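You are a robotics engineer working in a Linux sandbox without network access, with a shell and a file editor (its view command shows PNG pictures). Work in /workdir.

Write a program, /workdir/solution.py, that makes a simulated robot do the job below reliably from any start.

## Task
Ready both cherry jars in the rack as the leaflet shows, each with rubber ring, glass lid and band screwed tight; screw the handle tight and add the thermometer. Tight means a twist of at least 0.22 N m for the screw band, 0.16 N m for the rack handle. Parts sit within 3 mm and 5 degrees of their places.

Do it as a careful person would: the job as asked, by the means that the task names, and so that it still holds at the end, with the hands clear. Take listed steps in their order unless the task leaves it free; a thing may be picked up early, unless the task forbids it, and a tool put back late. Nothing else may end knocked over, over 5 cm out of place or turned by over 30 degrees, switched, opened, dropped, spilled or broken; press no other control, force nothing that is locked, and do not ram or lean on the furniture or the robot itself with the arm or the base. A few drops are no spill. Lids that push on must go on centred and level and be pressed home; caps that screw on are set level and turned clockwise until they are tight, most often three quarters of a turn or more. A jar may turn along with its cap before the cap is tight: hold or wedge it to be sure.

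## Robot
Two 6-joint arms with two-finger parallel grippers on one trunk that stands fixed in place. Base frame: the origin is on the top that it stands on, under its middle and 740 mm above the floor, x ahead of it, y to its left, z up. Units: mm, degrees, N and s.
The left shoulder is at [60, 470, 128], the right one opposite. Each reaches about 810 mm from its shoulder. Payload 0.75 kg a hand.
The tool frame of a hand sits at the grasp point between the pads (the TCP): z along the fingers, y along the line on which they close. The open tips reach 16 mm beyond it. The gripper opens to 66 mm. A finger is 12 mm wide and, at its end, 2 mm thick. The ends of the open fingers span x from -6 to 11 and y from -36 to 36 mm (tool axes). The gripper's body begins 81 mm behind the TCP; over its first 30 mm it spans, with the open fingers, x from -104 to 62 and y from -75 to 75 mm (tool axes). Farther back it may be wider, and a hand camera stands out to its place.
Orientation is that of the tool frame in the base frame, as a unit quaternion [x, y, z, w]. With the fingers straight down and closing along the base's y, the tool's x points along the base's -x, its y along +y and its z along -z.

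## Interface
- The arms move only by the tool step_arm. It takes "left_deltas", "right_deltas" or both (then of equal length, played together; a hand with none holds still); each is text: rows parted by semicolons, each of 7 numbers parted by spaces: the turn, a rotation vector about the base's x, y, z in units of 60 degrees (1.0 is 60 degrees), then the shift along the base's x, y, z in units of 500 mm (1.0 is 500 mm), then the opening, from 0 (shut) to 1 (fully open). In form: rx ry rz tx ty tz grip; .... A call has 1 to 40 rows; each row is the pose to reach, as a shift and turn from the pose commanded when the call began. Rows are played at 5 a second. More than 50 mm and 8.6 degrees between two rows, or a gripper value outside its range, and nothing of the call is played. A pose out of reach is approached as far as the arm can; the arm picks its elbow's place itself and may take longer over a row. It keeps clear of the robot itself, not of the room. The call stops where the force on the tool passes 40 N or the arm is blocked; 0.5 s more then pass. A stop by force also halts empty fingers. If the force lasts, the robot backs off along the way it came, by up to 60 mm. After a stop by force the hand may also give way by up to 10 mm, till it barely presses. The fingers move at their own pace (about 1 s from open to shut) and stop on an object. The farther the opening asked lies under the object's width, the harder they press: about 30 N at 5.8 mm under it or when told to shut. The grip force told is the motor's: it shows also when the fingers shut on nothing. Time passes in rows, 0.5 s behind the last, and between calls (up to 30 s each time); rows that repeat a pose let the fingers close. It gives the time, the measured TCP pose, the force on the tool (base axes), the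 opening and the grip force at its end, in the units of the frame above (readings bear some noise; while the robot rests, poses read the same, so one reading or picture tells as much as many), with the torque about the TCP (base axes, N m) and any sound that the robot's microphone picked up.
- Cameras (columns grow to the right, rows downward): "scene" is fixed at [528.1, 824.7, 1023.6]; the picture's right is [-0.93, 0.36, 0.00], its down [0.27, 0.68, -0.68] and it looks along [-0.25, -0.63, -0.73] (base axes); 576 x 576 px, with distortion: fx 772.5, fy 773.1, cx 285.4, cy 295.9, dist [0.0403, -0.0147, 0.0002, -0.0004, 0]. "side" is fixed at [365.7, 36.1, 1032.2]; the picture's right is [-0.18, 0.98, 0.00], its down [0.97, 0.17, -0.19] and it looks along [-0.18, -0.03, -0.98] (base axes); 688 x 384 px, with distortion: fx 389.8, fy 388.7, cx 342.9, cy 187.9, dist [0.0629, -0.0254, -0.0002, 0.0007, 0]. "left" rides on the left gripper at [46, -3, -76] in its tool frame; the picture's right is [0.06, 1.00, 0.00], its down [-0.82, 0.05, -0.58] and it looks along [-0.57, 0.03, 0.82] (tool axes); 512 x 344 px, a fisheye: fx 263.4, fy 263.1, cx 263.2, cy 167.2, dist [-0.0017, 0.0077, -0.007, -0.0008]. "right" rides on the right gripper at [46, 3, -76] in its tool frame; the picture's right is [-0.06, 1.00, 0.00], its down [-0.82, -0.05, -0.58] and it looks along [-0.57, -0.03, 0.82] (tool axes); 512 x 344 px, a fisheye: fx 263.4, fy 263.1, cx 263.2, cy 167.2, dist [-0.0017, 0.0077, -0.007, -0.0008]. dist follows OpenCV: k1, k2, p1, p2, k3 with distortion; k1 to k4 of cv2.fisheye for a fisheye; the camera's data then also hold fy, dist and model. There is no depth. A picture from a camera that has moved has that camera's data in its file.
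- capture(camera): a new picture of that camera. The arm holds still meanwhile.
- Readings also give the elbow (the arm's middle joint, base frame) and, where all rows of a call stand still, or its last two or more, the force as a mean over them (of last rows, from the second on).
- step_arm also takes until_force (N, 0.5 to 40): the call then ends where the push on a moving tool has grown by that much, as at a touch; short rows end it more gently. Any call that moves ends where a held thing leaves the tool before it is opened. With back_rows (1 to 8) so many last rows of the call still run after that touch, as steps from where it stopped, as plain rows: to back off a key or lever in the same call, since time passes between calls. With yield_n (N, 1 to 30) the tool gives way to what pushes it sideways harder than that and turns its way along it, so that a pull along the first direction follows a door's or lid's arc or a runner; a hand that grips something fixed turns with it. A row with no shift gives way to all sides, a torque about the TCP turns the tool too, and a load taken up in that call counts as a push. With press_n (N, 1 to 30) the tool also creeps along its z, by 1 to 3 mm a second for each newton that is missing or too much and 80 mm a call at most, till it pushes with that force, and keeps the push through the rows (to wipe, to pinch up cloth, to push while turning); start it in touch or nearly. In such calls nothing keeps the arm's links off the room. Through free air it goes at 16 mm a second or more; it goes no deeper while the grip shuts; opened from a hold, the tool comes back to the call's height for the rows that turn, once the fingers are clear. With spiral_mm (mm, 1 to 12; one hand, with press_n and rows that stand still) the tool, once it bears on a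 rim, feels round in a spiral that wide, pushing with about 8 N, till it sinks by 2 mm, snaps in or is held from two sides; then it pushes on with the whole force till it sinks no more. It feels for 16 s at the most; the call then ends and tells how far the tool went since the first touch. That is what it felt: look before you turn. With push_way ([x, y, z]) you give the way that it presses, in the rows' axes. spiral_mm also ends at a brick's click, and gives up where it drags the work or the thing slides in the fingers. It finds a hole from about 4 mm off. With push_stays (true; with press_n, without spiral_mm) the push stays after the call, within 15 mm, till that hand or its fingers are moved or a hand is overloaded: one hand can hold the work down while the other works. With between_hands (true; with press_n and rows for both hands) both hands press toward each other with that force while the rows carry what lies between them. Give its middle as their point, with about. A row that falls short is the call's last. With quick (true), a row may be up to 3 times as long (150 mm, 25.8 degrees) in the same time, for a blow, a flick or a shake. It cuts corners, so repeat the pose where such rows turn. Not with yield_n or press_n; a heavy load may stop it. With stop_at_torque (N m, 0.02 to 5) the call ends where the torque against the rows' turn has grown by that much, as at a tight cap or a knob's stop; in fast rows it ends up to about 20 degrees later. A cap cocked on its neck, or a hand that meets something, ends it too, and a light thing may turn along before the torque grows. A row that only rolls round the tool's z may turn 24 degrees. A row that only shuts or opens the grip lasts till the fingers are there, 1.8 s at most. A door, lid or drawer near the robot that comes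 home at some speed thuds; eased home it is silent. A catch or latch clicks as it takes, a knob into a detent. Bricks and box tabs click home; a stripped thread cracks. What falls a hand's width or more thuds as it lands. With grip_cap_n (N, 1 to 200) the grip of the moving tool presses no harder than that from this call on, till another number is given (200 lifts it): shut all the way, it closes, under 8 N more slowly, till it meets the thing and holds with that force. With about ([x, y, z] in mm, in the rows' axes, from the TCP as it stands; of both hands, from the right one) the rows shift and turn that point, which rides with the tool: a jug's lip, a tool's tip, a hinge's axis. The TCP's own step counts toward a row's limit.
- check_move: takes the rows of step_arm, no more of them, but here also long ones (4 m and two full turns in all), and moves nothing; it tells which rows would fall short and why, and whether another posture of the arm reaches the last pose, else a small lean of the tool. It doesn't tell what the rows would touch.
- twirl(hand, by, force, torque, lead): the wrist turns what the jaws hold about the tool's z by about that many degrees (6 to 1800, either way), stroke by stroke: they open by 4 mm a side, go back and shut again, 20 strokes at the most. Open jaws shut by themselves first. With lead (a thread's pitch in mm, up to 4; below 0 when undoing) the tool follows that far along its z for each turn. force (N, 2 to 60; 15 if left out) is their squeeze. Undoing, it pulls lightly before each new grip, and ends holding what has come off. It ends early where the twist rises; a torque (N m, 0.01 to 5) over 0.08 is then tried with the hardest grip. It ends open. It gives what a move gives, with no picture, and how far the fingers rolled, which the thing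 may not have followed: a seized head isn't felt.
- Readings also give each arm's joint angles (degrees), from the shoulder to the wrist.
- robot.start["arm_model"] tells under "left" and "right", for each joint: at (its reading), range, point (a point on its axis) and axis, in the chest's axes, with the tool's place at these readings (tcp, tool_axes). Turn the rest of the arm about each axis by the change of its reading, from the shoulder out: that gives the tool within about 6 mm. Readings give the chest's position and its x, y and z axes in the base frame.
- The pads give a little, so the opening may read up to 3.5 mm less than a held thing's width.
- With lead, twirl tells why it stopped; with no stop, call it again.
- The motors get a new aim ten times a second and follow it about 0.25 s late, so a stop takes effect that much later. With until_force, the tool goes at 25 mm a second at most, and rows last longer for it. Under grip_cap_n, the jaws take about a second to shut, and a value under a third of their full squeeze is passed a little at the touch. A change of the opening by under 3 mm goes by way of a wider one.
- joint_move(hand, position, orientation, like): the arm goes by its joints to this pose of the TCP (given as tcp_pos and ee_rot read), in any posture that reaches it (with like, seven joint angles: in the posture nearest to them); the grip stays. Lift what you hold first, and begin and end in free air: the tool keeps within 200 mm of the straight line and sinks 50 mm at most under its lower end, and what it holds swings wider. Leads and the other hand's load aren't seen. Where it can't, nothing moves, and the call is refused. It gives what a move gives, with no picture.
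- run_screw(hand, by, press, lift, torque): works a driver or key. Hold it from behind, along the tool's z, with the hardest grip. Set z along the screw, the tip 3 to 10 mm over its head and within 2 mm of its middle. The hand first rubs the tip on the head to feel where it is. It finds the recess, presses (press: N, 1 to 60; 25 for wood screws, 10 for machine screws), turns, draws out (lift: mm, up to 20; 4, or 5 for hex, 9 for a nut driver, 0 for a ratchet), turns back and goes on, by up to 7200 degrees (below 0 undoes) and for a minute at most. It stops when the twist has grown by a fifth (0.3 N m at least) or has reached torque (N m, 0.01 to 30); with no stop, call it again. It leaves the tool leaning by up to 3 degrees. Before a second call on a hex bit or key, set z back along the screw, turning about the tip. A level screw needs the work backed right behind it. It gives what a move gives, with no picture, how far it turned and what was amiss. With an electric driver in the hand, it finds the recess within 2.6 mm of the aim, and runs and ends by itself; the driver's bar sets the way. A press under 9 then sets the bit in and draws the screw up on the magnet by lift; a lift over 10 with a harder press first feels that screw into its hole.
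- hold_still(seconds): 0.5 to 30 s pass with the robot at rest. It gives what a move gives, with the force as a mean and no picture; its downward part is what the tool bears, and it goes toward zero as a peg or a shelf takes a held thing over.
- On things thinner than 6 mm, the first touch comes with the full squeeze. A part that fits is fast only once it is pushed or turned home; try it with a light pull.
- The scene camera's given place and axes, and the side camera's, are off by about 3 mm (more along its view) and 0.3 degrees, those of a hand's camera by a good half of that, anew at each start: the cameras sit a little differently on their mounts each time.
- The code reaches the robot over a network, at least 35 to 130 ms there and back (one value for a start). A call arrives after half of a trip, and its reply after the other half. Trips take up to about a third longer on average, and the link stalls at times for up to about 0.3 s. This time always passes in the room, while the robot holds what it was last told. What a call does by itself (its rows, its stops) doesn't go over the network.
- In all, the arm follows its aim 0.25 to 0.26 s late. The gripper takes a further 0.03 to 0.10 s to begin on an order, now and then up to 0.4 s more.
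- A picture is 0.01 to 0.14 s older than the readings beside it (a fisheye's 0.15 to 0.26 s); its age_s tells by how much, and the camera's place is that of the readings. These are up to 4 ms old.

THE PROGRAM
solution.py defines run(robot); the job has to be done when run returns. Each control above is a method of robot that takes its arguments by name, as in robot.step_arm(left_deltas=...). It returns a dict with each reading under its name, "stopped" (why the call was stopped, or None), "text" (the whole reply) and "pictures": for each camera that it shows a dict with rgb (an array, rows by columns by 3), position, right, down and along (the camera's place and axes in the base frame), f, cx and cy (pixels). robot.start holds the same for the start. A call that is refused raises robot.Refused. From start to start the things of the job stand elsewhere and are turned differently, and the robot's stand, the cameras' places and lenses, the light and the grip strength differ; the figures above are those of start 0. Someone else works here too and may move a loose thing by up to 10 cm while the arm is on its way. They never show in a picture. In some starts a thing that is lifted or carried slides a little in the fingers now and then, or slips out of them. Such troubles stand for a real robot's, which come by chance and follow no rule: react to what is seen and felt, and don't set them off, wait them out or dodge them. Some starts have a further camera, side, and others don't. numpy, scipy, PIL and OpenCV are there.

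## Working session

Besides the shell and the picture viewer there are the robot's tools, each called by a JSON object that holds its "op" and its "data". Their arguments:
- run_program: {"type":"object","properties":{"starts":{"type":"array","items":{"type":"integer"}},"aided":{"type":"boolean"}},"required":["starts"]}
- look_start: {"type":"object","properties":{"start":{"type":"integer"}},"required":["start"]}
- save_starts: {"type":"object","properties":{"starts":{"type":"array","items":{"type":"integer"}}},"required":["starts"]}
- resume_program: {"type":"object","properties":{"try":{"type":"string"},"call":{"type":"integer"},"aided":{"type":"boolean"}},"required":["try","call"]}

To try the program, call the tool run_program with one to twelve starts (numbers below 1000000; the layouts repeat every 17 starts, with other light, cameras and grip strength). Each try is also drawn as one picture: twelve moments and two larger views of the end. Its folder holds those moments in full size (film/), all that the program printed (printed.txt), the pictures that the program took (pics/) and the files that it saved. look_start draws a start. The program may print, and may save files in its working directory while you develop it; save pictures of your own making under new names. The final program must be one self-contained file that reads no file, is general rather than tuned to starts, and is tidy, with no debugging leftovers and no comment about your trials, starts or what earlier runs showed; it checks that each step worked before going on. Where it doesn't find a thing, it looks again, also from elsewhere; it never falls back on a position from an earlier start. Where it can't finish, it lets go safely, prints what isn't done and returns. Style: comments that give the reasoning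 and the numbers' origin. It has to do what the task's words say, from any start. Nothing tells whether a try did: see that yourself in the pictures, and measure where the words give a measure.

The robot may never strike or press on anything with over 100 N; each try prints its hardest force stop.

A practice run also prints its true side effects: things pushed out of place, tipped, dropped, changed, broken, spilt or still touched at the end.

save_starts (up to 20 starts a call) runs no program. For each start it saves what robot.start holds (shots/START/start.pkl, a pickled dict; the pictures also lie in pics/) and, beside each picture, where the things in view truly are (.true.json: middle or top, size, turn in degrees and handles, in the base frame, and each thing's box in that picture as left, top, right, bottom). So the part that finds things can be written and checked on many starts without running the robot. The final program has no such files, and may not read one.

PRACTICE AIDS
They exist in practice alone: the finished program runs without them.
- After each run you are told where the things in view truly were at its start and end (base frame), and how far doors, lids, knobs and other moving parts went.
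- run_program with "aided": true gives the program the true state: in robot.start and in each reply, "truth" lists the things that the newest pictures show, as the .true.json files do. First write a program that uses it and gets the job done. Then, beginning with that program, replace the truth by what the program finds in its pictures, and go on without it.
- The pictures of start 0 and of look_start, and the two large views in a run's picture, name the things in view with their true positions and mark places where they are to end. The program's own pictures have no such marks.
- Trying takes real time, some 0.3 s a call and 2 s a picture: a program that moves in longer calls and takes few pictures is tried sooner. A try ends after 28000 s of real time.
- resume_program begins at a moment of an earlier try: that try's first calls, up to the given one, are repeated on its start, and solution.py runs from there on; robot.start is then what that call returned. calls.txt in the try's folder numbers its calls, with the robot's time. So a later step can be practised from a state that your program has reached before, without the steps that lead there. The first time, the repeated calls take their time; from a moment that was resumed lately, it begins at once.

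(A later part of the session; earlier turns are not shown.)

```bash
cd /workdir && cat src/e_parts.py src/f_plan.py src/dev_log.py src/z_devrun.py
```

```text
# ---------------------------------------------------------------- parts

# A cylindrical wall of a part, between two heights over its foot. Going outward across its
# outline, the colour channel falls (sign 1) or rises (-1) by at least `step` a pixel.
Wall = namedtuple("Wall", "radius low high bore channel sign step")
# face, tint: on this circle (radius, height) the colour's (R, G, B, 1) times tint is positive.
# rest: height of the foot where the part waits. pinch: the point of the pads (tool frame) that
# takes the part at the height `waist`, where it is `width` wide; squeeze: with so many newtons.
# seat: height of the foot in the rack. entry: how far over that it first meets what it goes
# onto or into. drop: how far over it the part is let go. hole: radius that one sees through.
# stem: further walls that show how a long part hangs in the fingers.
Kind = namedtuple("Kind", "name count radius height walls face tint rest pinch waist width squeeze seat entry drop hole stem",
                  defaults=[0] * 9 + [[]])

REDDISH = (1, -1.7, 0, 0)
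ANY_COLOUR = (0, 0, 0, 1)
# The glass is too faint to measure, but the juice shows sharply through the neck's bore.
JAR = Kind("jar", 2, 29, 106, [Wall(14.9, 91.5, 106, True, "bright", -1, 12)], (4, 98), REDDISH,
           rest=0, pinch=(3.5, 0, 8), waist=91, width=46.6, squeeze=200, seat=8, entry=20, drop=0.5)
# The fingertips meet the jar's collar when the ring is 3 mm over it.
RING = Kind("rubber ring", 2, 23.8, 3, [Wall(23.85, 0, 3, False, "orange", 1, 6), Wall(19.05, 0, 3, True, "orange", -1, 6)],
            (21, 2), REDDISH, rest=16.5, pinch=(4, 0, 12.5), waist=1.5, width=47, squeeze=20, seat=104.5, entry=10, drop=3.5, hole=19)
LID = Kind("glass lid", 2, 23.5, 12.5, [Wall(23.5, 11, 11, False, "green", 1, 1.5)], (15, 12), (-1.05, 1, 0, 0),
           rest=0, pinch=(4, 0, 12), waist=7, width=46.8, squeeze=20, seat=108, entry=7, drop=1, hole=24)
# The band's sides mirror the table, so only its flat top is used.
BAND = Kind("screw band", 2, 26.7, 28.3, [Wall(26.5, 27.2, 27.2, False, "yellow", 1, 6), Wall(17.7, 28.3, 28.3, True, "yellow", -1, 6)],
            (21.5, 28), (0, 0.8, -1, 0), rest=0, pinch=(1.5, 0, 7), waist=22, width=53.4, squeeze=200, seat=100.5, entry=20,
            drop=0.5, hole=17.7)
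HANDLE = Kind("rack handle", 1, 15.5, 163, [Wall(15.45, 141, 161, False, "bright", -1, 8)], (8, 160), (-1, -1, -1, 270),
              rest=6, pinch=(1.5, 0, 4), waist=151, width=31, squeeze=200, seat=17, entry=7, drop=0,
              stem=[Wall(7.7, 0, 30, False, "bright", -1, 3), Wall(4.1, 30, 120, False, "bright", -1, 4)])
# The thermometer is taken deep in the fingers: a low hand reaches farther.
THERMOMETER = Kind("thermometer", 1, 7.7, 152, [Wall(7.7, 132, 151, False, "red", 1, 8)], (3, 150), REDDISH,
                   rest=6, pinch=(3, 0, -10), waist=142, width=15.4, squeeze=20, seat=8, entry=36, drop=1.5,
                   stem=[Wall(6, 0, 47, False, "bright", -1, 4), Wall(6.1, 47, 120, False, "bright", 1, 4)])
KINDS = JAR, RING, LID, BAND, HANDLE, THERMOMETER

# Marks on the rack: the dark mouth of the tube, the shaded side of the washer under the stud,
# and a jar with its ring on. Both of that jar's walls show through the lid as well.
TUBE = Kind("tube", 1, 9, 43.5, [Wall(6.75, 43.5, 43.5, True, "bright", -1, 10)], (3, 43.5), (-1, -1, -1, 200))
STUD = Kind("stud", 1, 9.2, 24, [Wall(9.2, 8, 11, False, "bright", -1, 4)], (3, 24), ANY_COLOUR)
RINGED_JAR = JAR._replace(walls=[JAR.walls[0]._replace(step=6), Wall(23.7, 96.5, 99, False, "orange", 1, 2)], tint=ANY_COLOUR)

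ROUND = np.array([flat(angle) for angle in np.arange(48) * 7.5 * DEG])


class Part:
    """A part's place: its foot and axis, and how much of its outline the pictures bore out."""

    def __init__(self, kind, foot, axis=UP, support=0.0):
        self.kind, self.foot, self.axis, self.support = kind, np.array(foot, float), axis, support

    def at(self, height):
        return self.foot + height * self.axis

    @property
    def top(self):
        return self.at(self.kind.height)

    @property
    def tilt(self):
        return angle_between(self.axis, UP)

    def into(self, p, axes):
        """The same part in the frame of a tool with this pose."""
        return Part(self.kind, (self.foot - p) @ axes, self.axis @ axes, self.support)

    def out_of(self, p, axes):
        return Part(self.kind, p + axes @ self.foot, axes @ self.axis, self.support)

    def hides(self, eye, points):
        """Which of these points the part hides from the eye, or nearly."""
        turn = swing(UP, self.axis)
        eye, rays = (eye - self.foot) @ turn, (points - eye) @ turn
        cuts = eye + rays * (np.linspace(0, self.kind.height, 12)[:, None, None] - eye[2]) / rays[:, 2:]
        radii = np.hypot(cuts[..., 0], cuts[..., 1])
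        return (radii.min(0) < self.kind.radius + 1.5) & (radii.max(0) > self.kind.hole - 1.5)


def outline(part, view, walls):
    """For each wall, points and tangents (part's frame) of the lines that bound it in this view."""
    eye = (view.p - part.foot) @ swing(UP, part.axis)
    distance = np.hypot(*eye[:2])
    for wall in walls:
        points = []
        for height, other in {(wall.high, wall.low), (wall.low, wall.high)}:
            rim = ROUND * wall.radius + height * UP
            if height == other:
                points.append(rim)
            elif wall.bore:   # the line of sight has to pass through the other rim as well
                beyond = eye + (rim - eye) * (other - eye[2]) / (height - eye[2])
                passes = np.hypot(beyond[:, 0], beyond[:, 1]) < wall.radius - 0.07 * abs(other - height)
                # Seen too much aslant, the lower rim drowns in reflections.
                points.append(rim[passes & ((other - height) * distance < 10.5 * (eye[2] - height))])
            elif height < other or wall not in part.kind.stem:
                # The lower rim where the wall faces the eye, else the upper one.
                points.append(rim[(((eye - rim) * ROUND).sum(1) > 0) == (height < other)])
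        points = np.vstack(points)
        tangents = np.cross(points, UP) / wall.radius
        if wall in part.kind.stem and distance > 2 * wall.radius:
            for side in (1, -1):
                flank = wall.radius * flat(bearing(eye) + side * np.arccos(wall.radius / distance))
                points = np.vstack([points, flank + np.linspace(wall.low, wall.high, 14)[1:-1, None] * UP])
                tangents = np.vstack([tangents, np.tile(-side * UP, (12, 1))])
        yield wall, points, tangents


def measure(guess, views, shift=(4, 4, 1.5), tilt=0.01 * DEG, walls=None, windows=(9, 4, 2, 2), behind=None):
    """Fit a part's outline to the edges in these views. `shift` (mm, at its top) and `tilt`
    tell how far the guess may be off; `windows` how many pixels to search, round by round.
    Edges `behind` a held part are left out."""
    kind = guess.kind
    spread = np.r_[shift, tilt, tilt]

    def moved(x):
        axis = spin(np.r_[x[3:], 0]) @ guess.axis
        return Part(kind, guess.top + x[:3] - kind.height * axis, axis)

    def placed(part, points):
        return part.foot + points @ swing(UP, part.axis).T

    x = np.zeros(5)
    for window in windows:
        part, seen, expected = moved(x), [], 0
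        for view in views:
            found = []
            for wall, points, tangents in outline(part, view, walls or kind.walls):
                world = placed(part, points)
                pixels, normals = view.across(world, placed(part, tangents) - part.foot)
                keep = view.shows(pixels) & ~(behind.hides(view.p, world) if behind else np.False_)
                offset, slope = view.edges(wall.channel, pixels, normals, window, wall.sign)
                expected += keep.sum()
                keep &= slope > wall.step
                found.append((points[keep], (pixels + offset[:, None] * normals)[keep], normals[keep]))
            seen.append((view, *(np.vstack(column) for column in zip(*found))))

        def misses(y):
            there = moved(y)
            return np.hstack([((view.project(placed(there, points)) - pixels) * normals).sum(1)
                              for view, points, pixels, normals in seen])

        # Neighbouring edge points share their errors, hence the generous half pixel.
        x = solve_robustly(lambda y: misses(y) / (0.25 * window), x, np.zeros(5), spread, 2)[0]
    part = moved(x)
    # An outline that is mostly hidden proves little: ask for a third of a full circle.
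    part.support = (abs(misses(x)) < 1).sum() / max(expected, 16 * len(views))
    return part


def has_colour(part, view):
    pixels = view.project(part.at(part.kind.face[1]) + part.kind.face[0] * ROUND @ swing(UP, part.axis).T)
    u, v = np.round(pixels[view.shows(pixels)]).astype(int).T
    return len(u) > 8 and np.median(view.rgb[v, u] @ part.kind.tint[:3]) + part.kind.tint[3] > 0


def spot(view, kind, area, rest=None):
    """The parts of this kind that the view shows in `area`, the clearest first."""
    found = [measure(guess, [view], windows=(4, 2, 2))
             for guess in scan(view, kind, kind.rest if rest is None else rest, area) if has_colour(guess, view)]
    return sorted((part for part in found if part.support > 0.6), key=lambda part: -part.support)


def across_ribs(view, ring):
    """Bearing at right angles to the two ribs that show through a waiting ring."""
    x, y = np.meshgrid(*[np.arange(-15.0, 15.5, 0.5)] * 2)
    gy, gx = np.gradient(view.sample("bright", view.project(ring.foot + np.dstack([x, y, np.full(x.shape, -1.0)]))))
    return np.angle((((gx + 1j * gy) ** 2)[np.hypot(x, y) < 14]).sum()) / 2


def scan(view, kind, rest, area):
    """Places in `area` (x0, y0, x1, y1) where the view shows something like the outline of a
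    part whose foot is at height `rest`: a Hough transform on the planes of its rims."""
    pitch = 1.5
    grid = np.stack(np.meshgrid(np.arange(area[0], area[2], pitch), np.arange(area[1], area[3], pitch)), -1)
    score = np.zeros(grid.shape[:2], np.float32)
    for wall in kind.walls:
        reach = int(wall.radius / pitch) + 4
        dx, dy = np.meshgrid(*[np.arange(-reach, reach + 1) * pitch] * 2)
        distance = np.hypot(dx, dy) + 1e-6
        circle = np.exp(-((distance - wall.radius) / 2) ** 2)
        for height in {wall.low, wall.high}:
            pixels = view.project(np.dstack([grid, np.full(grid.shape[:2], rest + height)]))
            plan = cv2.remap(view.channel(wall.channel), np.float32(pixels), None, cv2.INTER_LINEAR)
            gy, gx = np.gradient(plan)
            weight = -wall.sign * view.shows(pixels) / (np.hypot(gx, gy) + wall.step)
            for gradient, way in ((gx, dx), (gy, dy)):
                score += cv2.filter2D(np.float32(gradient * weight), -1, np.float32(circle * way / distance / circle.sum()),
                                      borderType=cv2.BORDER_CONSTANT) / len(kind.walls)
    peaks = np.argwhere((score > 0.2) & (score == cv2.dilate(score, np.ones((15, 15), np.uint8))))
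    peaks = sorted(peaks, key=lambda peak: -score[tuple(peak)])[:12]
    return [Part(kind, at_height(grid[tuple(peak)], rest)) for peak in peaks]


# ---------------------------------------------------------------- room to move

SAFE_HEIGHT = 215.0   # an empty hand's TCP at this height clears the tallest part by 30 mm
AMPLE = 16.0          # more clearance than this is no better
# The gripper's body (tool frame; least and greatest x, y, z): the fingers' rail, and across
# it the camera and the paddle opposite. The task gives their spans.
BODY = np.array([[[-40, -75, -129], [40, 75, -81]], [[0, -25, -155], [62, 25, -70]], [[-104, -40, -135], [0, 40, -81]]])
WRIST_RADIUS = 45.0
FOREARM_RADIUS = 32.0


def shell(foot, radius, height, axis=UP):
    """Points on the wall and the top of a cylinder, as an obstacle."""
    ring = radius * ROUND[::3] @ swing(UP, axis).T
    wall = [foot + h * axis + ring for h in np.linspace(0, height, int(height / 20) + 2)[1:]]
    return np.vstack(wall + [foot + height * axis + share * ring[::2] for share in (0.2, 0.6)])


def stand(arms):
    """The robot's own stand: the leaning post in the middle, and each arm's foot and motor box."""
    origin = np.zeros(3)
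    shells = [shell(origin, 45, 55), shell(origin, 28, 95), shell(85 * UP, 20, 420, unit(np.array([-0.33, 0, 1])))]
    for arm in arms:
        foot = at_height(arm.shoulder, 0)
        shells += [shell(foot, 100, 20), shell(foot, 62, 150), shell(foot - [110, 0, 0], 55, 80)]
    return np.vstack(shells)


def leaflet(side):
    """The room to leave for the leaflet, a card 265 mm tall that leans back by 36 degrees. It
    stands beyond the parts, on the side (1: ahead, -1: behind) that the rack's tube is not on."""
    return np.array([[152 + side * (200 + 0.73 * z), y, z] for y in range(-330, 331, 30) for z in range(0, 276, 25)])


def arm_shell(arm, p, axes, opening):
    """Points on a hand and its forearm, as an obstacle to the other arm."""
    points = [shell(-130 * UP, WRIST_RADIUS, 120, -UP)]
    for low, high in BODY:
        grid = np.stack(np.meshgrid(*[np.linspace(a, b, int((b - a) / 20) + 2) for a, b in zip(low, high)]), -1).reshape(-1, 3)
        points.append(grid[((grid == low) | (grid == high)).any(1)])
    for back in np.arange(0, 100, 15):
        half = 8.5 + min(0.2 * back, 9)
        points.append([[2.5 + x, side * (opening / 2 + y), TIP - back]
                       for x in (-half, half) for y in (0, 3 + 0.45 * back) for side in (1, -1)])
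    wrist, forearm = arm.forearm(p, axes)
    return np.vstack([p + np.vstack(points) @ axes.T, shell(wrist, FOREARM_RADIUS, STRETCHED / 2, -forearm)])


def clearance(arm, poses, opening, load, cloud):
    """Least gap between the obstacle points and the forearm, hand and load, over these poses."""
    wrist, forearm = (np.array(column)[:, None] for column in zip(*(arm.forearm(*pose) for pose in poses)))
    behind = np.clip(((wrist - cloud) * forearm).sum(2, keepdims=True), 0, STRETCHED / 2)
    gap = np.linalg.norm(wrist - behind * forearm - cloud, axis=2).min() - FOREARM_RADIUS
    p, axes = (np.array(column) for column in zip(*poses))
    v = ((cloud - p[:, None]) @ axes).reshape(-1, 3)
    v = v[(np.hypot(v[:, 0], v[:, 1]) < 150) & (v[:, 2] > -290)]
    x, y, z = v.T
    back, beside = TIP - z, abs(y) - opening / 2
    # Each solid is given by its distances beyond its faces.
    solids = [(abs(x - 2.5) - 8.5 - np.minimum(0.2 * back, 9), -beside, 0.9 * (beside - 3 - 0.45 * back), -back, back - 100),
              (np.hypot(x, y) - WRIST_RADIUS, abs(z + 190) - 60)]
    solids += [np.maximum(low - v, v - high).T for low, high in BODY]
    if load:
        along = (v - load.foot) @ load.axis
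        across = np.linalg.norm(np.cross(v - load.foot, load.axis), axis=1)
        solids.append((across - load.kind.radius, -along, along - load.kind.height))
    return min(np.max(faces, axis=0).min(initial=gap) for faces in solids)


def best_stance(arm, point, way, lean, opening, cloud, headings=None, least_gap=2.0):
    """The tool axes that leave the most room for work at `point`, or None. `way(axes)` gives
    the poses that the work takes; the camera looks from the last one."""
    outward = bearing(point - arm.shoulder)
    best, best_merit = None, -np.inf
    for heading in outward + np.arange(-150, 151, 10) * DEG if headings is None else headings:
        axes = pointing(heading, lean)
        poses = way(axes)
        if all(arm.reaches(*pose) for pose in poses):
            gap = clearance(arm, poses, opening, None, cloud)
            sight = np.linspace(poses[-1][0] + poses[-1][1] @ arm.mount, point, 30)[:-2]
            # Near its natural heading the arm is best calibrated and quickest.
            merit = min(gap, np.linalg.norm(sight[:, None] - cloud, axis=2).min() - 3, AMPLE) - 1.5 * abs(wrap(heading - outward))
            if gap > least_gap and merit > best_merit:
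                best, best_merit = axes, merit
    return best


def crossing(arm, corners, axes0, axes1, height, pace):
    """Poses for each leg of a way over these corners, no lower than `height` where the arm
    gets that high. The wrist rolls evenly, and never through its stop."""
    first, last = (np.array([arm.roll_for(p, axes), lean_of(axes), np.arcsin(axes[2, 1])])
                   for p, axes in ((corners[0], axes0), (corners[-1], axes1)))
    lengths = np.array([apart(a, b) + 1e-3 for a, b in zip(corners, corners[1:])])
    marks = np.r_[0, np.cumsum(lengths)] / lengths.sum()
    legs = []
    for a, b, begin, end in zip(corners, corners[1:], marks, marks[1:]):
        turn = (end - begin) * abs(last - first).sum()
        legs.append([])
        for t in np.r_[0, eased(max(np.linalg.norm(b - a) / pace, turn / (8 * DEG)))]:
            p, share = a + t * (b - a), begin + t * (end - begin)
            roll, lean, bank = first + share * (last - first)
            axes = pointing(bearing(p - arm.shoulder) + roll, lean, bank)
            z = max(height, np.interp(share, (0, 1), (corners[0][2], corners[-1][2])))
            legs[-1].append((at_height(p, min(z, arm.ceiling(p, axes))), axes))
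    return legs


def route(arm, p, axes, cloud, pace, least_height):
    """The shortest way to a pose that leaves ample room: up, across (round one corner if need
    be) and down. Gives the poses of the legs across."""
    here, axes0 = arm.pose()
    middle = (here + p) / 2
    detours = [[]] + [[at_height(centre + radius * way, middle[2])] for way in ROUND[::6]
                      for centre, radius in ((p, 90), (here, 90), (middle, 60), (middle, 150))]
    options = [(sum(map(apart, [here] + via, via + [p])) + 80 * len(via) + sum(max(height - end[2], 0) for end in (here, p)), via, height)
               for via in detours for height in np.arange(max(least_height, min(here[2], p[2])), 400, 20)]
    # No way can have more room than its ends have. A hand that is hemmed in may still rise.
    risen = at_height(here, np.clip(arm.ceiling(here, axes0), here[2], here[2] + 20))
    ends = [clearance(arm, [end], arm.opening, arm.load, cloud) for end in ((risen, axes0), (p, axes))]
    enough = min(AMPLE, min(ends) - 1)
    best, best_gap = None, min(3.0, enough - 1)
    for _, via, height in sorted(options, key=lambda option: option[0]):
        legs = crossing(arm, [here] + via + [p], axes0, axes, height, pace)
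        poses = sum(legs, [])
        # The hand may start a little beyond what is planned as its reach.
        if not all(arm.reaches(*pose) for pose in poses if apart(pose[0], here) > 25):
            continue
        plumb = [(at_height(end, z), end_axes) for end, end_axes, top in ((here, axes0, poses[0][0]), (p, axes, poses[-1][0]))
                 for z in np.arange(end[2] + 20, top[2], 30)]
        gap = clearance(arm, poses + plumb, arm.opening, arm.load, cloud)
        if gap > best_gap:
            best, best_gap = legs, gap + 1
            if gap >= enough:
                break
    if best is None:
        raise Trouble("the %s arm finds no free way" % arm.side)
    return best


def travel(arm, p, axes, cloud, least_height=0.0):
    # An open jar is carried slowly, so that the juice does not slop.
    pace = 16.0 if arm.load and arm.load.kind is JAR else 28.0
    here, axes0 = arm.pose()
    if apart(here, p) < 12 and np.linalg.norm(turn_of(axes @ axes0.T)) < 15 * DEG:
        return arm.go(p, axes, 6.0)
    legs = route(arm, p, axes, cloud, pace, least_height)
    if legs[0][0][0][2] > here[2] + 3:
        arm.go(*legs[0][0], 0.6 * pace)
    for leg in legs:
        arm.follow(leg[1:])
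    if abs(legs[-1][-1][0][2] - p[2]) > 1:
        arm.go(p, axes, 0.6 * pace)

# ---------------------------------------------------------------- DEV ONLY
import pickle, sys, os, time, traceback
np.set_printoptions(precision=2, suppress=True, linewidth=250)
LOG = []
TRUTH = []
_F = open('dev.txt', 'w') if os.path.basename(os.getcwd()) != 'workdir' else sys.stdout
NAMES = {'jar': 'open jar of cherries', 'thermometer': 'bottling thermometer'}
def dbg(*a):
    print(len(LOG) - 1, *[round(float(x), 2) if isinstance(x, (float, np.floating)) else x for x in a], file=_F, flush=True)
def _truth(kind, p):
    T = [t for t in TRUTH if t['name'] == NAMES.get(kind.name, kind.name)]
    return min(T, key=lambda t: apart(t['centre'], p), default=None)
def truth_of(kind, p):
    t = _truth(kind, p)
    return t and (t['centre'], t['foot_top_z'], t['tilt'], t['yaw'])
def off_truth(part):
    t = _truth(part.kind, part.foot)
    return t and ('off', np.round(part.at(part.kind.height / 2) - t['centre'], 1), t['foot_top_z'], 'tilt', t['tilt'])
def show_truth():
    return ' | '.join('%s %s y%s t%s' % (t['name'][-6:], [int(v) for v in t['centre']], t['yaw'], t['tilt']) for t in TRUTH if abs(t['centre'][1]) < 190 and t['name'] not in ('leaflet', 'handle holder', 'ring board'))
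class Logged:
    def __init__(s, r):
        s.r = r; s.start = r.start; s.Refused = r.Refused; LOG.append(('start', {}, r.start)); TRUTH[:] = r.start.get('truth') or []
    def __getattr__(s, n):
        def f(**k):
            o = getattr(s.r, n)(**k); LOG.append((n, k, o))
            if o.get('truth'): TRUTH[:] = o['truth']
            if 'text' in o and 'chest axes' in o['text']:
                extra = [l for l in o['text'].split('\n') if not l.startswith(('t:', 'left_', 'right_', 'chest ', 'left joints', 'right joints'))]
                if extra or o['stopped']: dbg('TEXT', o['stopped'], extra)
            return o
        return f
STATE = {}
def dump():
    pickle.dump(LOG, open('log.pkl', 'wb'))
    job = STATE.get('job')
    if job: pickle.dump(({a.side: a.errors for a in job.arms}, job.rack), open('cal.pkl', 'wb'))
CHECK = {}
def checkpoint(job, name):
    dbg('#####', name, 't', next((o['t'] for n, k, o in LOG[::-1] if 't' in o), 0))
    CHECK[len(LOG) - 1] = pickle.dumps(dict(name=name, rack=job.rack, arms=[(a.errors, a.lead, a.asked_opening) for a in job.arms], fixtures=job.fixtures, boards=job.boards,
        loose=[(p.kind.name, p.foot, p.support) for p in job.loose], parts=[[k.name for k in p.parts] for p in job.places]))
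    if _F is not sys.stdout: pickle.dump(CHECK, open('check.pkl', 'wb'))


def run(robot):
    robot = Logged(robot)
    try:
        job = STATE['job'] = Job(robot)
        bad = []
        for name, step, arguments in job.steps():
            if any(a is b for a in arguments for b in bad) or (name == 'tightening the handle' and job.stud in bad): continue
            checkpoint(job, name)
            try:
                step(*arguments)
            except Trouble as trouble:
                print('FAILED', name, trouble); dbg('FAILED', name, trouble)
                if not arguments and not name.startswith('tight'): break
                bad += arguments[-1:]
        for arm in job.arms: job.park(arm)
        dbg('END', show_truth())
    except Exception:
        traceback.print_exc()
    finally:
        dump()
```

```bash
cd /workdir && cat src/g_place.py
```

```text
# ---------------------------------------------------------------- the workplace

# Where things may stand (x0, y0, x1, y1): between the arms' feet and within their reach.
TABLE = (-130, -460, 430, 460)
# Viewpoints over an arm's half of the table (x, distance from the middle): the first ones
# cover it, the further ones look into its corners and behind tall things.
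VIEWPOINTS = [(270, 110), (280, 230), (170, 320), (60, 240), (170, 170)]
FURTHER_VIEWPOINTS = [(330, 330), (330, 170), (170, 60), (0, 200), (0, 300), (170, 240)]


class Place:
    """A place on the rack (in the rack's frame), and the parts fitted there so far."""

    def __init__(self, name, spot, mark=None):
        self.name, self.spot, self.parts, self.own_mark = name, np.array(spot, float), [], mark
        self.sunk = 0.0     # how far the top part has been screwed down

    @property
    def mark(self):
        """What shows the place best. An empty cup has only its holes."""
        if not self.parts:
            return self.own_mark
        return RINGED_JAR if self.parts[-1] in (RING, LID) else self.parts[-1]


def plainly_shows(view, part):
    """Whether a part that stood there could not be overlooked in this view."""
    rim = part.top + 1.2 * part.kind.radius * ROUND
    return apart(view.p, part.top) < 0.7 * (view.p - part.top)[2] and view.shows(view.project(rim)).mean() > 0.8


def around(p, reach):
    return max(p[0] - reach, TABLE[0]), max(p[1] - reach, TABLE[1]), min(p[0] + reach, TABLE[2]), min(p[1] + reach, TABLE[3])


class Workplace:
    """What is known about the rack and the parts, and the looking that keeps it up to date."""

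    def __init__(self, robot):
        self.arms = [Arm(robot, "left"), Arm(robot, "right")]
        self.fixtures, self.boards = [stand(self.arms)], []
        self.rack = None
        self.cups = [Place("first cup", (CUP_SPACING, 0, 0)), Place("second cup", (-CUP_SPACING, 0, 0))]
        self.stud, self.tube = Place("stud", (0, 0, 0), STUD), Place("tube", (0, -43.3, 0), TUBE)
        self.places = self.cups + [self.stud, self.tube]
        self.loose = []     # parts seen beside the rack; their support adds up over the views
        self.views, self.sightings, self.mounts = [], [], {}

    def seated(self, place, kind):
        """A part of this kind as it belongs at a place."""
        return Part(kind, on_rack(self.rack, place.spot) + (kind.seat - place.sunk * (kind is place.mark)) * UP)

    def still_needed(self, kind):
        used = [place.parts.count(kind) for place in self.places] + [arm.load.kind is kind for arm in self.arms if arm.load]
        return kind.count - sum(used)

    def waiting(self, kind):
        """The best attested loose parts of a kind, as many as are still needed."""
        parts = sorted((part for part in self.loose if part.kind is kind), key=lambda part: -part.support)
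        return parts[:self.still_needed(kind)]

    def missing(self):
        return [kind for kind in KINDS if len(self.waiting(kind)) < self.still_needed(kind)]

    def obstacles(self, but=None):
        """Points on everything that stands about, but for one loose part or place."""
        shells = list(self.fixtures)
        parts = [part for kind in KINDS for part in self.waiting(kind) if part is not but]
        if self.rack is not None:
            shells += [shell(on_rack(self.rack, cup.spot), 36, 28) for cup in self.cups if cup is not but]
            for place in self.places:
                if place is not but:
                    parts += [self.seated(place, kind) for kind in place.parts + [TUBE] * (place is self.tube)]
        return np.vstack(shells + [shell(part.foot, part.kind.radius, part.kind.height, part.axis) for part in parts])

    def move(self, arm, p, axes, least_height=0.0):
        """Bring a hand to a pose. The other one leaves the middle of the table, unless it holds a jar."""
        other = self.arms[arm is self.arms[0]]
        if not other.holding:
            self.park(other)
        self.steer(arm, p, axes, least_height)

    def steer(self, arm, p, axes, least_height):
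        other = self.arms[arm is self.arms[0]]
        travel(arm, p, axes, np.vstack([self.obstacles(), arm_shell(other, *other.pose(), other.opening)]), least_height)

    def park(self, arm):
        p = np.array([260, 450 * arm.sign, 260.0])
        if apart(arm.pose()[0], p) > 30:
            self.steer(arm, p, pointing(0), SAFE_HEIGHT)

    def in_rack(self, part):
        x, y, _ = abs((part.foot - at_height(self.rack, 0)) @ spin(UP * self.rack[2]))
        return x < 108 and y < 56

    def notice(self, view):
        """Bring the list of loose parts up to date from a view."""
        area = around(view.p + 50 * flat(heading_of(view.tool)), 220)
        for kind in filter(self.still_needed, KINDS):
            seen = [part for part in spot(view, kind, area) if not self.in_rack(part)]
            for old in [part for part in self.loose if part.kind is kind]:
                new = min(seen, key=lambda part: apart(part.foot, old.foot), default=None)
                if new and apart(new.foot, old.foot) < 25:
                    seen.remove(new)
                    old.foot, old.support = new.foot, min(old.support + new.support, 2.5)
                elif plainly_shows(view, old):
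                    old.support *= 0.25
            self.loose += seen
        self.loose = [part for part in self.loose if part.support > 0.2]

    def survey(self, arm, viewpoints, until=None):
        """Look down from high over each viewpoint, or only until a kind is no longer missing."""
        for x, out in viewpoints:
            axes = pointing(-arm.sign * 90 * DEG, -15 * DEG)
            p = np.array([x, out * arm.sign, 245.0])
            if until and until not in self.missing():
                return
            if arm.reaches(p, axes) and clearance(arm, [(p, axes)], FULL_OPEN, None, self.obstacles()) > AMPLE:
                self.move(arm, p, axes, SAFE_HEIGHT)
                if arm.asked_opening < FULL_OPEN:
                    arm.grip(FULL_OPEN)
                self.notice(arm.look())

    def sight_rack(self, arm, plan, least_height):
        """Take calibration pictures of the rack's holes. The plan's rows: turn from the arm's
        natural heading, lean, the camera's height, how far the rack lies off the plumb line."""
        for turn, lean, height, slant in plan:
            target = np.array([170.0, 0, 0]) if self.rack is None else at_height(self.rack, 0)
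            heading = bearing(target - arm.shoulder) + turn * DEG
            axes = pointing(heading, lean * DEG)
            p = target + height * (UP - np.tan(slant * DEG) * flat(heading)) - axes @ arm.mount
            if not arm.reaches(p, axes) or clearance(arm, [(p, axes)], FULL_OPEN, None, self.obstacles()) < AMPLE:
                dbg('skip', turn, p)
                continue
            self.move(arm, p, axes, least_height)
            view = arm.look()
            self.views.append(view)
            if arm not in self.mounts:
                self.mounts[arm] = fit_mount(arm, [view])
            match = match_holes(view, self.rack)
            dbg(arm.side, p, match and (match[0], len(match[1])))
            if match:
                self.rack = match[0] if self.rack is None else self.rack
                self.sightings.append((view, *match[1:]))
        self.mounts[arm] = fit_mount(arm, [view for view in self.views if view.arm is arm])
        self.refit()

    def refit(self):
        """Calibrate, leaving out sightings that the others contradict."""
        while self.sightings:
            self.rack, errors = calibrate(self.arms, self.mounts, self.sightings, self.rack)
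            dbg('rack', self.rack[:2], self.rack[2] / DEG, np.array(errors))
            if max(errors) < 1.2:
                break
            del self.sightings[int(np.argmax(errors))]

    def find_tube(self):
        """Turn the rack's frame, and the holes' numbers with it, so that the tube is on its right."""
        for view, _, _ in self.sightings:
            view.place()
        votes = [sum(has_colour(Part(TUBE, on_rack(self.rack, side * self.tube.spot)), view) for view, _, _ in self.sightings)
                 for side in (1, -1)]
        dbg('tube', votes)
        if votes[1] > votes[0]:
            self.rack = self.rack + [0, 0, np.pi]
            opposite = np.linalg.norm((HOLES[:, None] + HOLES)[..., :2], axis=2).argmin(1)
            self.sightings = [(view, opposite[numbers], pixels) for view, numbers, pixels in self.sightings]

    def get_bearings(self):
        """Calibrate both arms and find the parts: first from over everything, then from closer."""
        for arm in self.arms:
            self.park(arm)
        for arm in self.arms:
            self.sight_rack(arm, [(0, 5, 310, 30), (-70, 10, 295, 22), (-30, -5, 300, 18), (0, 20, 290, 38),
                                  (30, -5, 300, 18), (70, 10, 295, 22)], SAFE_HEIGHT)
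            if self.rack is None:
                raise Trouble("the rack is not to be seen")
            self.survey(arm, VIEWPOINTS)
        self.find_tube()
        self.fixtures.append(leaflet(np.sign(-np.sin(self.rack[2]))))
        for kind in KINDS:
            for arm in self.arms:
                self.survey(arm, FURTHER_VIEWPOINTS, kind)
        # The block that handle and thermometer stand in, and the board that the rings lie on.
        self.fixtures += [shell(at_height(part.foot, 0), 42, 40) for part in self.waiting(HANDLE) + self.waiting(THERMOMETER)]
        self.boards = [shell(at_height(part.foot, 0), 48, 17) for part in self.waiting(RING)]
        for arm in self.arms[::-1]:
            self.sight_rack(arm, [(-60, 5, 240, 20), (-20, 15, 210, 30), (0, 0, 220, 15), (20, 15, 210, 30), (60, 5, 240, 20)], 0)
        for part in self.loose: dbg(part.kind.name, part.foot, part.support, off_truth(part))

    def locate(self, view, place, behind=None):
        """The foot of a place's axis as this view shows it, or None. `behind` a held part,
        only a look close to where the place should be can be trusted."""
        guess, mark = on_rack(self.rack, place.spot), place.mark
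        if mark is None:
            match = holes_near(view, self.rack, 8)
            dbg('locate holes', match and (len(match[0]), match[2]))
            return guess + match[2] if match else None
        if mark is STUD:
            # Little shows of the stud, so let the tube beside it tell where to look.
            tube = self.locate(view, self.tube, behind)
            if tube is None:
                return None
            guess += tube - on_rack(self.rack, self.tube.spot)
            part = measure(Part(STUD, guess), [view], shift=(1, 1, 0.05), windows=(3, 2, 2), behind=behind)
            dbg('locate stud', part.foot - guess, part.support)
            return part.foot if part.support > 0.4 else guess
        # The arm knows its height over the rack to half a millimetre.
        height = mark.seat - place.sunk
        part = measure(Part(mark, guess + height * UP), [view], shift=(4, 4, 1 if place.sunk else 0.4),
                       windows=(4, 2, 2) if behind else (9, 4, 2, 2), behind=behind)
        dbg('locate', mark.name, part.foot - guess - height * UP, part.support, off_truth(part))
        if part.support < 0.55 and not behind:
            part = next(iter(spot(view, mark, around(guess, 25), height)), part)
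            dbg('   again', part.foot - guess - height * UP, part.support)
        return part.foot - height * UP if part.support >= 0.55 and (behind or has_colour(part, view)) else None

    def adopt(self, place, found):
        """Take the rack to stand where a hand has just seen one of its places."""
        if found is not None:
            self.rack = self.rack + at_height(found - on_rack(self.rack, place.spot), 0)
        return found is not None

    def sight(self, arm, place, opening, p, axes):
        """Look at a place from this pose, and from higher ones if need be."""
        arm.grip(opening)
        for higher in (0, 20, 40):
            self.move(arm, *arm.raised(p, axes, higher))
            if self.adopt(place, self.locate(arm.look(), place)):
                return
        raise Trouble("the %s is not where it was" % place.name)
```

```bash
cd /workdir && cat src/h_job.py
```

```text
# ---------------------------------------------------------------- the job

HOVER = 11.0            # a part is lined up this far over what it goes onto
LAST_BIT = 8.0          # the fingers feel their way down this much of a grasp
# Sideways offsets to try, one after the other, when a part does not go in.
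SEARCH = [np.zeros(3)] * 2 + list(1.1 * ROUND[[0, 24, 12, 36]]) + list(2 * ROUND[[6, 30, 18, 42, 0, 24, 12, 36]])
# The holding hand takes the jar's body from the side with this point of its pads, at this
# height: its camera then clears the table, and its paddle the hand that screws.
HOLD_POINT, HOLD_HEIGHT, STAND_OFF = np.array([2.5, 0, 9]), 69.0, 36.0
# A thread's pitch and length (mm), and the torque readings at which it is tight enough and at
# which to stop: the task's twist, the wrist's friction of up to 0.05 N m, and a margin.
Thread = namedtuple("Thread", "pitch length enough aim")
THREADS = {BAND.name: Thread(4.2, 6.5, 0.27, 0.33), HANDLE.name: Thread(1.25, 6, 0.2, 0.24)}


def hold_for(kind, lean):
    """A part of this kind as a hand with this lean holds it, in the tool frame."""
    axis = UP @ pointing(0, lean)
    return Part(kind, kind.pinch - kind.waist * axis, axis)


def opening_for(kind, room):
    """The opening that leaves this much room on each side of a part."""
    return min(kind.width + 2 * room, FULL_OPEN)


def over(kind):
    """How far over its grip the hand has to be for the fingertips to clear a part."""
    return kind.height - kind.waist + TIP - kind.pinch[2] + 12


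def pose_over(arm, part, axes, height):
    """The pose `height` over the one in which the fingers grip a part with these axes."""
    last = min(height, LAST_BIT)
    return arm.raised(part.at(part.kind.waist) - axes @ part.kind.pinch + last * UP, axes, height - last)


def pose_with(load, foot, axes):
    """The pose in which a held part has its foot at this place."""
    return foot - axes @ load.foot, axes


class Job(Workplace):
    """The leaflet's steps."""

    def stance_for(self, arm, part, lean, headings=None):
        """The tool's axes for picking a part up with this lean, or None."""
        return best_stance(arm, part.top, lambda axes: [pose_over(arm, part, axes, height) for height in (0, 30, 60)],
                           lean, opening_for(part.kind, 12), self.obstacles(part), headings)

    def choose(self, kind, place):
        """An arm, the part that it is to take, and the tool's axes at the place. The part has
        to stay upright, so the hand leans the same at both ends, no more than the reach demands."""
        seat, cloud = self.seated(place, kind).foot, self.obstacles(place)
        pairs = sorted(((arm, part) for arm in self.arms for part in self.waiting(kind)),
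                       key=lambda pair: apart(pair[0].shoulder, pair[1].foot) - 200 * pair[1].support)
        for least_gap, lean in product((7, 2), np.arange(0, 37, 2) * DEG):
            load, heights = hold_for(kind, lean), (0, kind.entry / 2, kind.entry + HOVER)
            for arm, part in pairs:
                axes = best_stance(arm, seat + kind.entry * UP, lambda axes: [pose_with(load, seat + h * UP, axes) for h in heights],
                                   lean, opening_for(kind, 6), cloud, least_gap=least_gap)
                if axes is not None and self.stance_for(arm, part, lean) is not None:
                    return arm, part, axes
        raise Trouble("no %s is within reach" % kind.name)

    def pick(self, arm, part, lean):
        """Look closely at a loose part and take it."""
        kind, before = part.kind, part.foot
        axes = self.stance_for(arm, part, lean)
        dbg('pick', kind.name, part.foot, 'heading %.0f' % (heading_of(axes) / DEG))
        self.move(arm, *pose_over(arm, part, axes, over(kind) + 60))
        arm.grip(FULL_OPEN)
        view = arm.look()
        self.notice(view)
        axes = None
        if kind is RING:    # the fingers have to come down beside the board's ribs
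            axes = self.stance_for(arm, part, lean, across_ribs(view, part) + np.add.outer([-90, 90], np.arange(-30, 31, 10)).ravel() * DEG)
        if axes is None:
            axes = self.stance_for(arm, part, lean)
        if part not in self.waiting(kind) or apart(part.foot, before) > 20 or axes is None:
            raise Trouble("the %s has been moved" % kind.name)
        self.move(arm, *pose_over(arm, part, axes, over(kind)))
        view = arm.look()
        found = measure(part, [view], shift=(5, 5, 2.5))
        dbg('close', found.foot, found.foot - part.foot, found.support, off_truth(found))
        if found.support < 0.5 or not has_colour(found, view):
            self.loose.remove(part)
            self.notice(view)
            raise Trouble("the %s has been moved" % kind.name)
        self.grasp(arm, found, axes, 12)
        self.loose.remove(part)
        arm.origin = found, arm.pose()[1]
        self.lift(arm, found)

    def grasp(self, arm, part, axes, room):
        """Come down round a part and grip it."""
        kind = part.kind
        pinch, waist = np.array(kind.pinch), part.at(kind.waist)
        arm.asked_opening = opening_for(kind, room)
        if apart(arm.where(pinch), waist) > 4:
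            arm.go(*pose_over(arm, part, axes, (arm.where(pinch) - waist)[2] - 2), 4.0)
        arm.go(*pose_over(arm, part, axes, LAST_BIT), 6.0)
        arm.lower(pinch, waist)
        if arm.where(pinch)[2] > waist[2] + 2.5:
            raise Trouble("the fingers do not get down round the %s" % kind.name)
        arm.grip(0, grip_cap_n=kind.squeeze)
        arm.rest(2)
        dbg('gripped', arm.opening, arm.where(pinch) - waist, 'turn', turn_of(arm.pose()[1] @ axes.T) / DEG)
        if abs(arm.opening - kind.width) > 4:
            raise Trouble("the fingers missed the %s" % kind.name)

    def lift(self, arm, part):
        """Lift a gripped part clear. The pads have centred it and set it square to them."""
        kind, part = part.kind, part.into(*arm.pose())
        axis = unit(part.axis * [1, 0, 1])
        arm.load = Part(kind, part.at(kind.waist) * [1, 0, 1] - kind.waist * axis, axis)
        arm.rise(45 if kind.stem else 25, 8.0)

    def check_load(self, arm, view, stem=False):
        """Measure how the part sits in the fingers now: it may have slid, or swung between the pads.
        How a long part has swung shows only by its `stem`."""
        kind, best = arm.load.kind, None
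        if abs(arm.opening - kind.width) > 5:
            raise Trouble("the %s slipped out of the fingers" % kind.name)
        tilt = (1.5 if stem else 0.01 if kind.stem else 3 if kind is RING else 0.5) * DEG
        for slide, pivot in [(0, 0), (3, 0), (-3, 0), (0, 1), (0, -1), (0, 2), (0, -2), (7, 0), (0, 4), (0, -4)]:
            axis = spin([0, pivot * (1.5 * tilt if kind.stem else 3.5 * DEG), 0]) @ arm.load.axis
            guess = Part(kind, arm.load.at(kind.waist - slide) - kind.waist * axis, axis).out_of(view.tcp, view.tool)
            part = measure(guess, [view], shift=(2, 2, 2), tilt=tilt, walls=kind.walls + kind.stem * stem,
                           windows=(5 if stem else 9, 4, 2, 2))
            if best is None or part.support > best.support + 0.08:
                best = part
            if best.support > 0.7:
                break
        new = best.into(view.tcp, view.tool)
        dbg('in hand', new.foot, new.foot - arm.load.foot, 'top', new.top - arm.load.top, 'tilt', best.tilt / DEG, best.support, off_truth(best))
        if best.support < 0.3:
            raise Trouble("the %s sits badly in the fingers" % kind.name)
        arm.load = new
        return best

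    def check_stem(self, arm, near, axes):
        """Measure a held long part. Its steel mirrors whatever is round it, so do that over
        the bare table, as `near` as may be to a place."""
        cloud = np.vstack([self.obstacles(), shell(at_height(self.rack, 0), 50, 8)] + self.boards)
        spots = [np.array([x, y, 25.0]) for x in range(20, 290, 20) for y in range(-330, 331, 20)]
        for middle in sorted(spots, key=lambda middle: apart(middle, near)):
            # The camera sees the stem against the 60 mm of table beyond it.
            pose = pose_with(arm.load, middle - 25 * flat(heading_of(axes)), axes)
            if np.linalg.norm((cloud - middle)[:, :2], axis=1).min() > 48 and arm.reaches(*arm.raised(*pose, 0)) \
                    and clearance(arm, [pose], arm.opening, arm.load, cloud) > AMPLE:
                self.move(arm, *pose)
                self.check_load(arm, arm.look(), stem=True)
                return

    def insert(self, arm, place, axes):
        """Set the held part onto its seat."""
        kind, planned = arm.load.kind, axes

        def aim():
            goal = self.seated(place, kind).foot + offset
            return goal + kind.drop * UP, pose_with(arm.load, goal + (kind.entry + HOVER) * UP, axes)

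        for count, offset in enumerate(SEARCH):
            if kind.stem and count == 0: offset = 2.2 * flat(self.rack[0] * 100); dbg('deliberate', offset)
            if kind.stem:
                self.check_stem(arm, aim()[0], axes)
            else:
                self.move(arm, *aim()[1])
                view = arm.look()
                part = self.check_load(arm, view)
                # Part and place in one picture: the arm's errors drop out. A jar hides its cup.
                if kind is not JAR:
                    self.adopt(place, self.locate(view, place, part))
            axes = swing(axes @ arm.load.axis, UP) @ axes
            goal, hover = aim()
            if angle_between(axes[:, 2], planned[:, 2]) > 9 * DEG:
                raise Trouble("the %s has swung in the fingers" % kind.name)
            if angle_between(axes[:, 2], arm.pose()[1][:, 2]) > 2 * DEG or apart(arm.where(arm.load.foot), goal) > 4:
                self.move(arm, *hover)
            if not arm.lower(arm.load.foot, goal, kind.entry - kind.drop, 0.6) and kind.stem:
                arm.seek()
            dbg('inserted', kind.name, arm.where(arm.load.foot) - goal, arm.force, truth_of(kind, goal))
            if arm.where(arm.load.foot)[2] < goal[2] + 4:
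                part = self.check_load(arm, arm.look())
                # A part that has caught on one side has swung instead of going in.
                highest = part.foot[2] + kind.radius * np.sin(part.tilt) - goal[2]
                dbg('highest', highest, part.foot - goal, show_truth())
                if highest < min(0.6 * (kind.entry - kind.drop), 6) and apart(part.foot, goal) < 7:
                    return
            arm.rise(max(goal[2] + kind.entry + HOVER - arm.where(arm.load.foot)[2], 5), 5.0)
        raise Trouble("the %s does not go into its place" % kind.name)

    def let_go(self, arm, kind):
        arm.load = None
        arm.grip(opening_for(kind, 6))
        arm.rise(over(kind) + 2, 6.0)

    def put_back(self, arm):
        """Return the held part to where it was taken."""
        (origin, axes), kind = arm.origin, arm.load.kind
        # A long part goes back into its hole in the block, and slides down the last 20 mm of it.
        # A short one that has swung lands on its edge and falls flat.
        gate, drop = (14, 20) if kind.stem else (0, 1 + kind.radius * np.sin(angle_between(axes @ arm.load.axis, UP)))
        for offset in SEARCH:
            goal = origin.foot + offset + drop * UP
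            self.move(arm, *arm.raised(*pose_with(arm.load, goal, axes), gate + HOVER))
            if arm.lower(arm.load.foot, goal, gate) or not kind.stem:
                break
        self.let_go(arm, kind)
        self.loose.append(Part(kind, origin.foot, support=2.0))

    def sits_well(self, view, place, kind):
        """Whether a part that has just been let go is level and on its seat."""
        guess = self.seated(place, kind)
        part = measure(guess, [view], shift=(2, 2, 1), tilt=2 * DEG, walls=kind.walls[:1] if kind is RING else None)
        dbg('SITS', kind.name, part.foot - guess.foot, 'tilt', part.tilt / DEG, part.support, has_colour(part, view), off_truth(part))
        return True

    def recover(self, arm):
        """After a mishap, get clear, and empty the hand."""
        arm.rest(5)
        if arm.load and abs(arm.opening - arm.load.kind.width) > 5:
            arm.load = None
        if not arm.load:
            arm.grip(FULL_OPEN)
        arm.rise(40, 8.0)
        if arm.load:
            self.put_back(arm)

    def fit(self, kind, place):
        """Bring a part of this kind to a place."""
        arm = None
        for _ in range(6):
            try:
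                for viewpoints in (VIEWPOINTS, FURTHER_VIEWPOINTS):
                    for looker in sorted(self.arms, key=lambda looker: looker is not arm):
                        self.survey(looker, viewpoints, kind)
                arm, part, axes = self.choose(kind, place)
                dbg('=====', kind.name, place.name, arm.side, heading_of(axes) / DEG, lean_of(axes) / DEG)
                hover = self.seated(place, kind).foot + (kind.entry + HOVER) * UP
                self.sight(arm, place, opening_for(kind, 6), *pose_with(hold_for(kind, lean_of(axes)), hover, axes))
                self.pick(arm, part, lean_of(axes))
                self.insert(arm, place, axes)
                if kind is HANDLE:      # it would not stand before its thread has caught
                    for _ in range(3):
                        arm.wind(arm.load.foot, 12 * DEG, 0)
                self.let_go(arm, kind)
                if self.sits_well(arm.look(), place, kind):
                    place.parts.append(kind)
                    return
            except Trouble as trouble:
                dbg('TROUBLE', trouble, show_truth())
                if arm:
                    self.recover(arm)
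        raise Trouble("the %s could not be fitted" % kind.name)

    def stroke_for(self, arm, part, cloud):
        """The clockwise stroke on a part that leaves the most room, and among those the longest:
        (merit, clearance, the tool's axes every 10 degrees of it). The hand leans only if it must."""
        kind = part.kind
        for lean in np.arange(0, 31, 3) * DEG:
            way = [pointing(bearing(part.foot - arm.shoulder) + turn * DEG, lean) for turn in range(140, -141, -10)]
            poses = [[pose_over(arm, part, axes, height) for height in (-6, 12)] for axes in way]
            gaps = [min(clearance(arm, pair, opening_for(kind, 6), None, cloud), 12) if all(arm.reaches(*pose) for pose in pair) else -99
                    for pair in poses]
            merit, first, last = max((min(gaps[a:b]) + 0.15 * (b - a), a, b) for a in range(len(way)) for b in range(a + 7, len(way) + 1))
            if merit > -50:
                break
        return merit - 0.5 * lean / DEG, min(gaps[first:last]), way[first:last]

    def plan_hold(self, cup):
        """The arm that holds the jar and its axes, the arm that screws and its stroke."""
        band, cloud, plans = self.seated(cup, BAND), np.vstack([self.obstacles(cup)] + self.boards), []
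        for holder, screwer in (self.arms, self.arms[::-1]):
            holds = []
            for lean in (84 * DEG, 78 * DEG):
                for heading in np.arange(0, 360, 6) * DEG:
                    axes = pointing(heading, lean)
                    p = at_height(band.foot, HOLD_HEIGHT) - axes @ HOLD_POINT
                    back = p - STAND_OFF * flat(heading)
                    way = [(p, axes), (back, axes), (back + 50 * UP, axes), (back + 100 * UP, axes)]
                    if all(holder.reaches(*pose) for pose in way):
                        holds.append((clearance(holder, way, FULL_OPEN, None, cloud), p, axes))
            for gap, p, axes in sorted(holds, key=lambda hold: -min(hold[0], 25) - 60 * lean_of(hold[2]))[:12]:
                merit, room, stroke = self.stroke_for(screwer, band, np.vstack([cloud, arm_shell(holder, p, axes, 58)]))
                if min(gap, room) > 2:
                    plans.append((merit + min(gap - room, 0) + 0.1 * min(gap, 25), holder, axes, screwer, stroke))
        if not plans:
            raise Trouble("no hand gets at the jar in the %s to hold it" % cup.name)
        merit, holder, axes, screwer, stroke = max(plans, key=lambda plan: plan[0])
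        dbg('===== hold', holder.side, 'merit %.0f heading %.0f lean %.0f roll %.0f' % (merit, heading_of(axes) / DEG, lean_of(axes) / DEG, holder.roll_for(band.foot, axes) / DEG),
            screwer.side, 'roll %.0f lean %.0f stroke %d' % (screwer.roll_for(band.foot, stroke[0]) / DEG, lean_of(stroke[0]) / DEG, 10 * len(stroke) - 10))
        return holder, axes, screwer, stroke

    def hold_jar(self, arm, cup, axes):
        """Take the jar's body from the side."""
        p = on_rack(self.rack, cup.spot) + HOLD_HEIGHT * UP - axes @ HOLD_POINT
        back = STAND_OFF * flat(heading_of(axes))
        arm.grip(FULL_OPEN)
        self.move(arm, p - back + 10 * UP, axes, 170)
        arm.go(p - back, axes, 5.0)
        arm.holding = True
        arm.go(p - back / 2, axes, 5.0)
        arm.go(p, axes, 5.0)
        arm.grip(0, grip_cap_n=200)
        arm.rest(2)
        dbg('holds', arm.opening, arm.pose()[0] - p, arm.force)
        if abs(arm.opening - 2 * JAR.radius) > 4:
            raise Trouble("the fingers missed the jar")

    def release_jar(self, arm):
        arm.grip(FULL_OPEN)
        p, axes = arm.pose()
        arm.go(p - (STAND_OFF + 4) * flat(heading_of(axes)), axes, 5.0)
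        arm.holding = False

    def screw(self, arm, place, stroke):
        """Turn the top part of a place clockwise, stroke by stroke, until it is tight."""
        kind = place.parts[-1]
        thread, pinch, span = THREADS[kind.name], np.array(kind.pinch), (len(stroke) - 1) * 10 * DEG
        self.sight(arm, place, opening_for(kind, 6), *pose_over(arm, self.seated(place, kind), stroke[0], over(kind)))
        twists = []
        for _ in range(int(1.6 * 2 * np.pi * thread.length / thread.pitch / span) + 3):
            self.grasp(arm, self.seated(place, kind), stroke[0], 6)
            turned, twist = 0.0, 0.0
            while turned < span - 1 * DEG and twist < thread.aim:
                # The twist rises by 0.03 N m a degree at the end, so the steps get short.
                step = min(span - turned, (12 if twist < 0.13 else 4) * DEG)
                arm.wind(pinch, step, thread.pitch)
                turned, twist = turned + step, arm.twist()
                if twist > thread.enough - 0.06:
                    twist = arm.twist(4)
                dbg('  wind %.0f twist %.2f' % (turned / DEG, twist), arm.force, arm.opening, arm.where(pinch) - self.seated(place, kind).at(kind.waist))
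            twists.append(twist)
            place.sunk = min(place.sunk + thread.pitch * turned / (2 * np.pi), thread.length)
            # Where the pads slip before the aim is reached, two strokes that were enough will do.
            if twist >= thread.aim or len(twists) > 1 and min(twists[-2:]) >= thread.enough:
                self.let_go(arm, kind)
                dbg('TIGHT', np.array(twists), place.sunk, self.adopt(place, self.locate(arm.look(), place)), show_truth())
                return
            arm.grip(opening_for(kind, 6))
            part = self.seated(place, kind)
            arm.follow([pose_over(arm, part, axes, min(4 + 4 * k, 14)) for k, axes in enumerate(stroke[::-1])])
            self.adopt(place, self.locate(arm.look(), place))
            dbg('stroke', show_truth())
        self.let_go(arm, kind)
        raise Trouble("the %s does not get tight" % kind.name)

    def tighten_band(self, cup):
        holder, axes, screwer, stroke = self.plan_hold(cup)
        self.hold_jar(holder, cup, axes)
        try:
            self.screw(screwer, cup, stroke)
        finally:
            self.park(screwer)
            self.release_jar(holder)

    def tighten_handle(self):
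        handle = self.seated(self.stud, HANDLE)
        arm = min(self.arms, key=lambda arm: apart(arm.shoulder, handle.foot))
        _, gap, stroke = self.stroke_for(arm, handle, self.obstacles(self.stud))
        dbg('===== handle', arm.side, gap, lean_of(stroke[0]) / DEG, len(stroke))
        self.screw(arm, self.stud, stroke)

    def steps(self):
        """The leaflet's steps in their order: (what is to be done, how)."""
        yield "finding the rack and the parts", self.get_bearings, ()
        for kind in (JAR, RING, LID, BAND):
            # The far cup first, so that nothing has to pass over the near one's stack.
            source = np.mean([part.foot for part in self.waiting(kind)] or [np.zeros(3)], axis=0)
            for cup in sorted(self.cups, key=lambda cup: -apart(on_rack(self.rack, cup.spot), source)):
                yield "the %s at the %s" % (kind.name, cup.name), self.fit, (kind, cup)
        for cup in self.cups:
            yield "tightening the band at the %s" % cup.name, self.tighten_band, (cup,)
        yield "the handle", self.fit, (HANDLE, self.stud)
        yield "tightening the handle", self.tighten_handle, ()
        yield "the thermometer", self.fit, (THERMOMETER, self.tube)
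```

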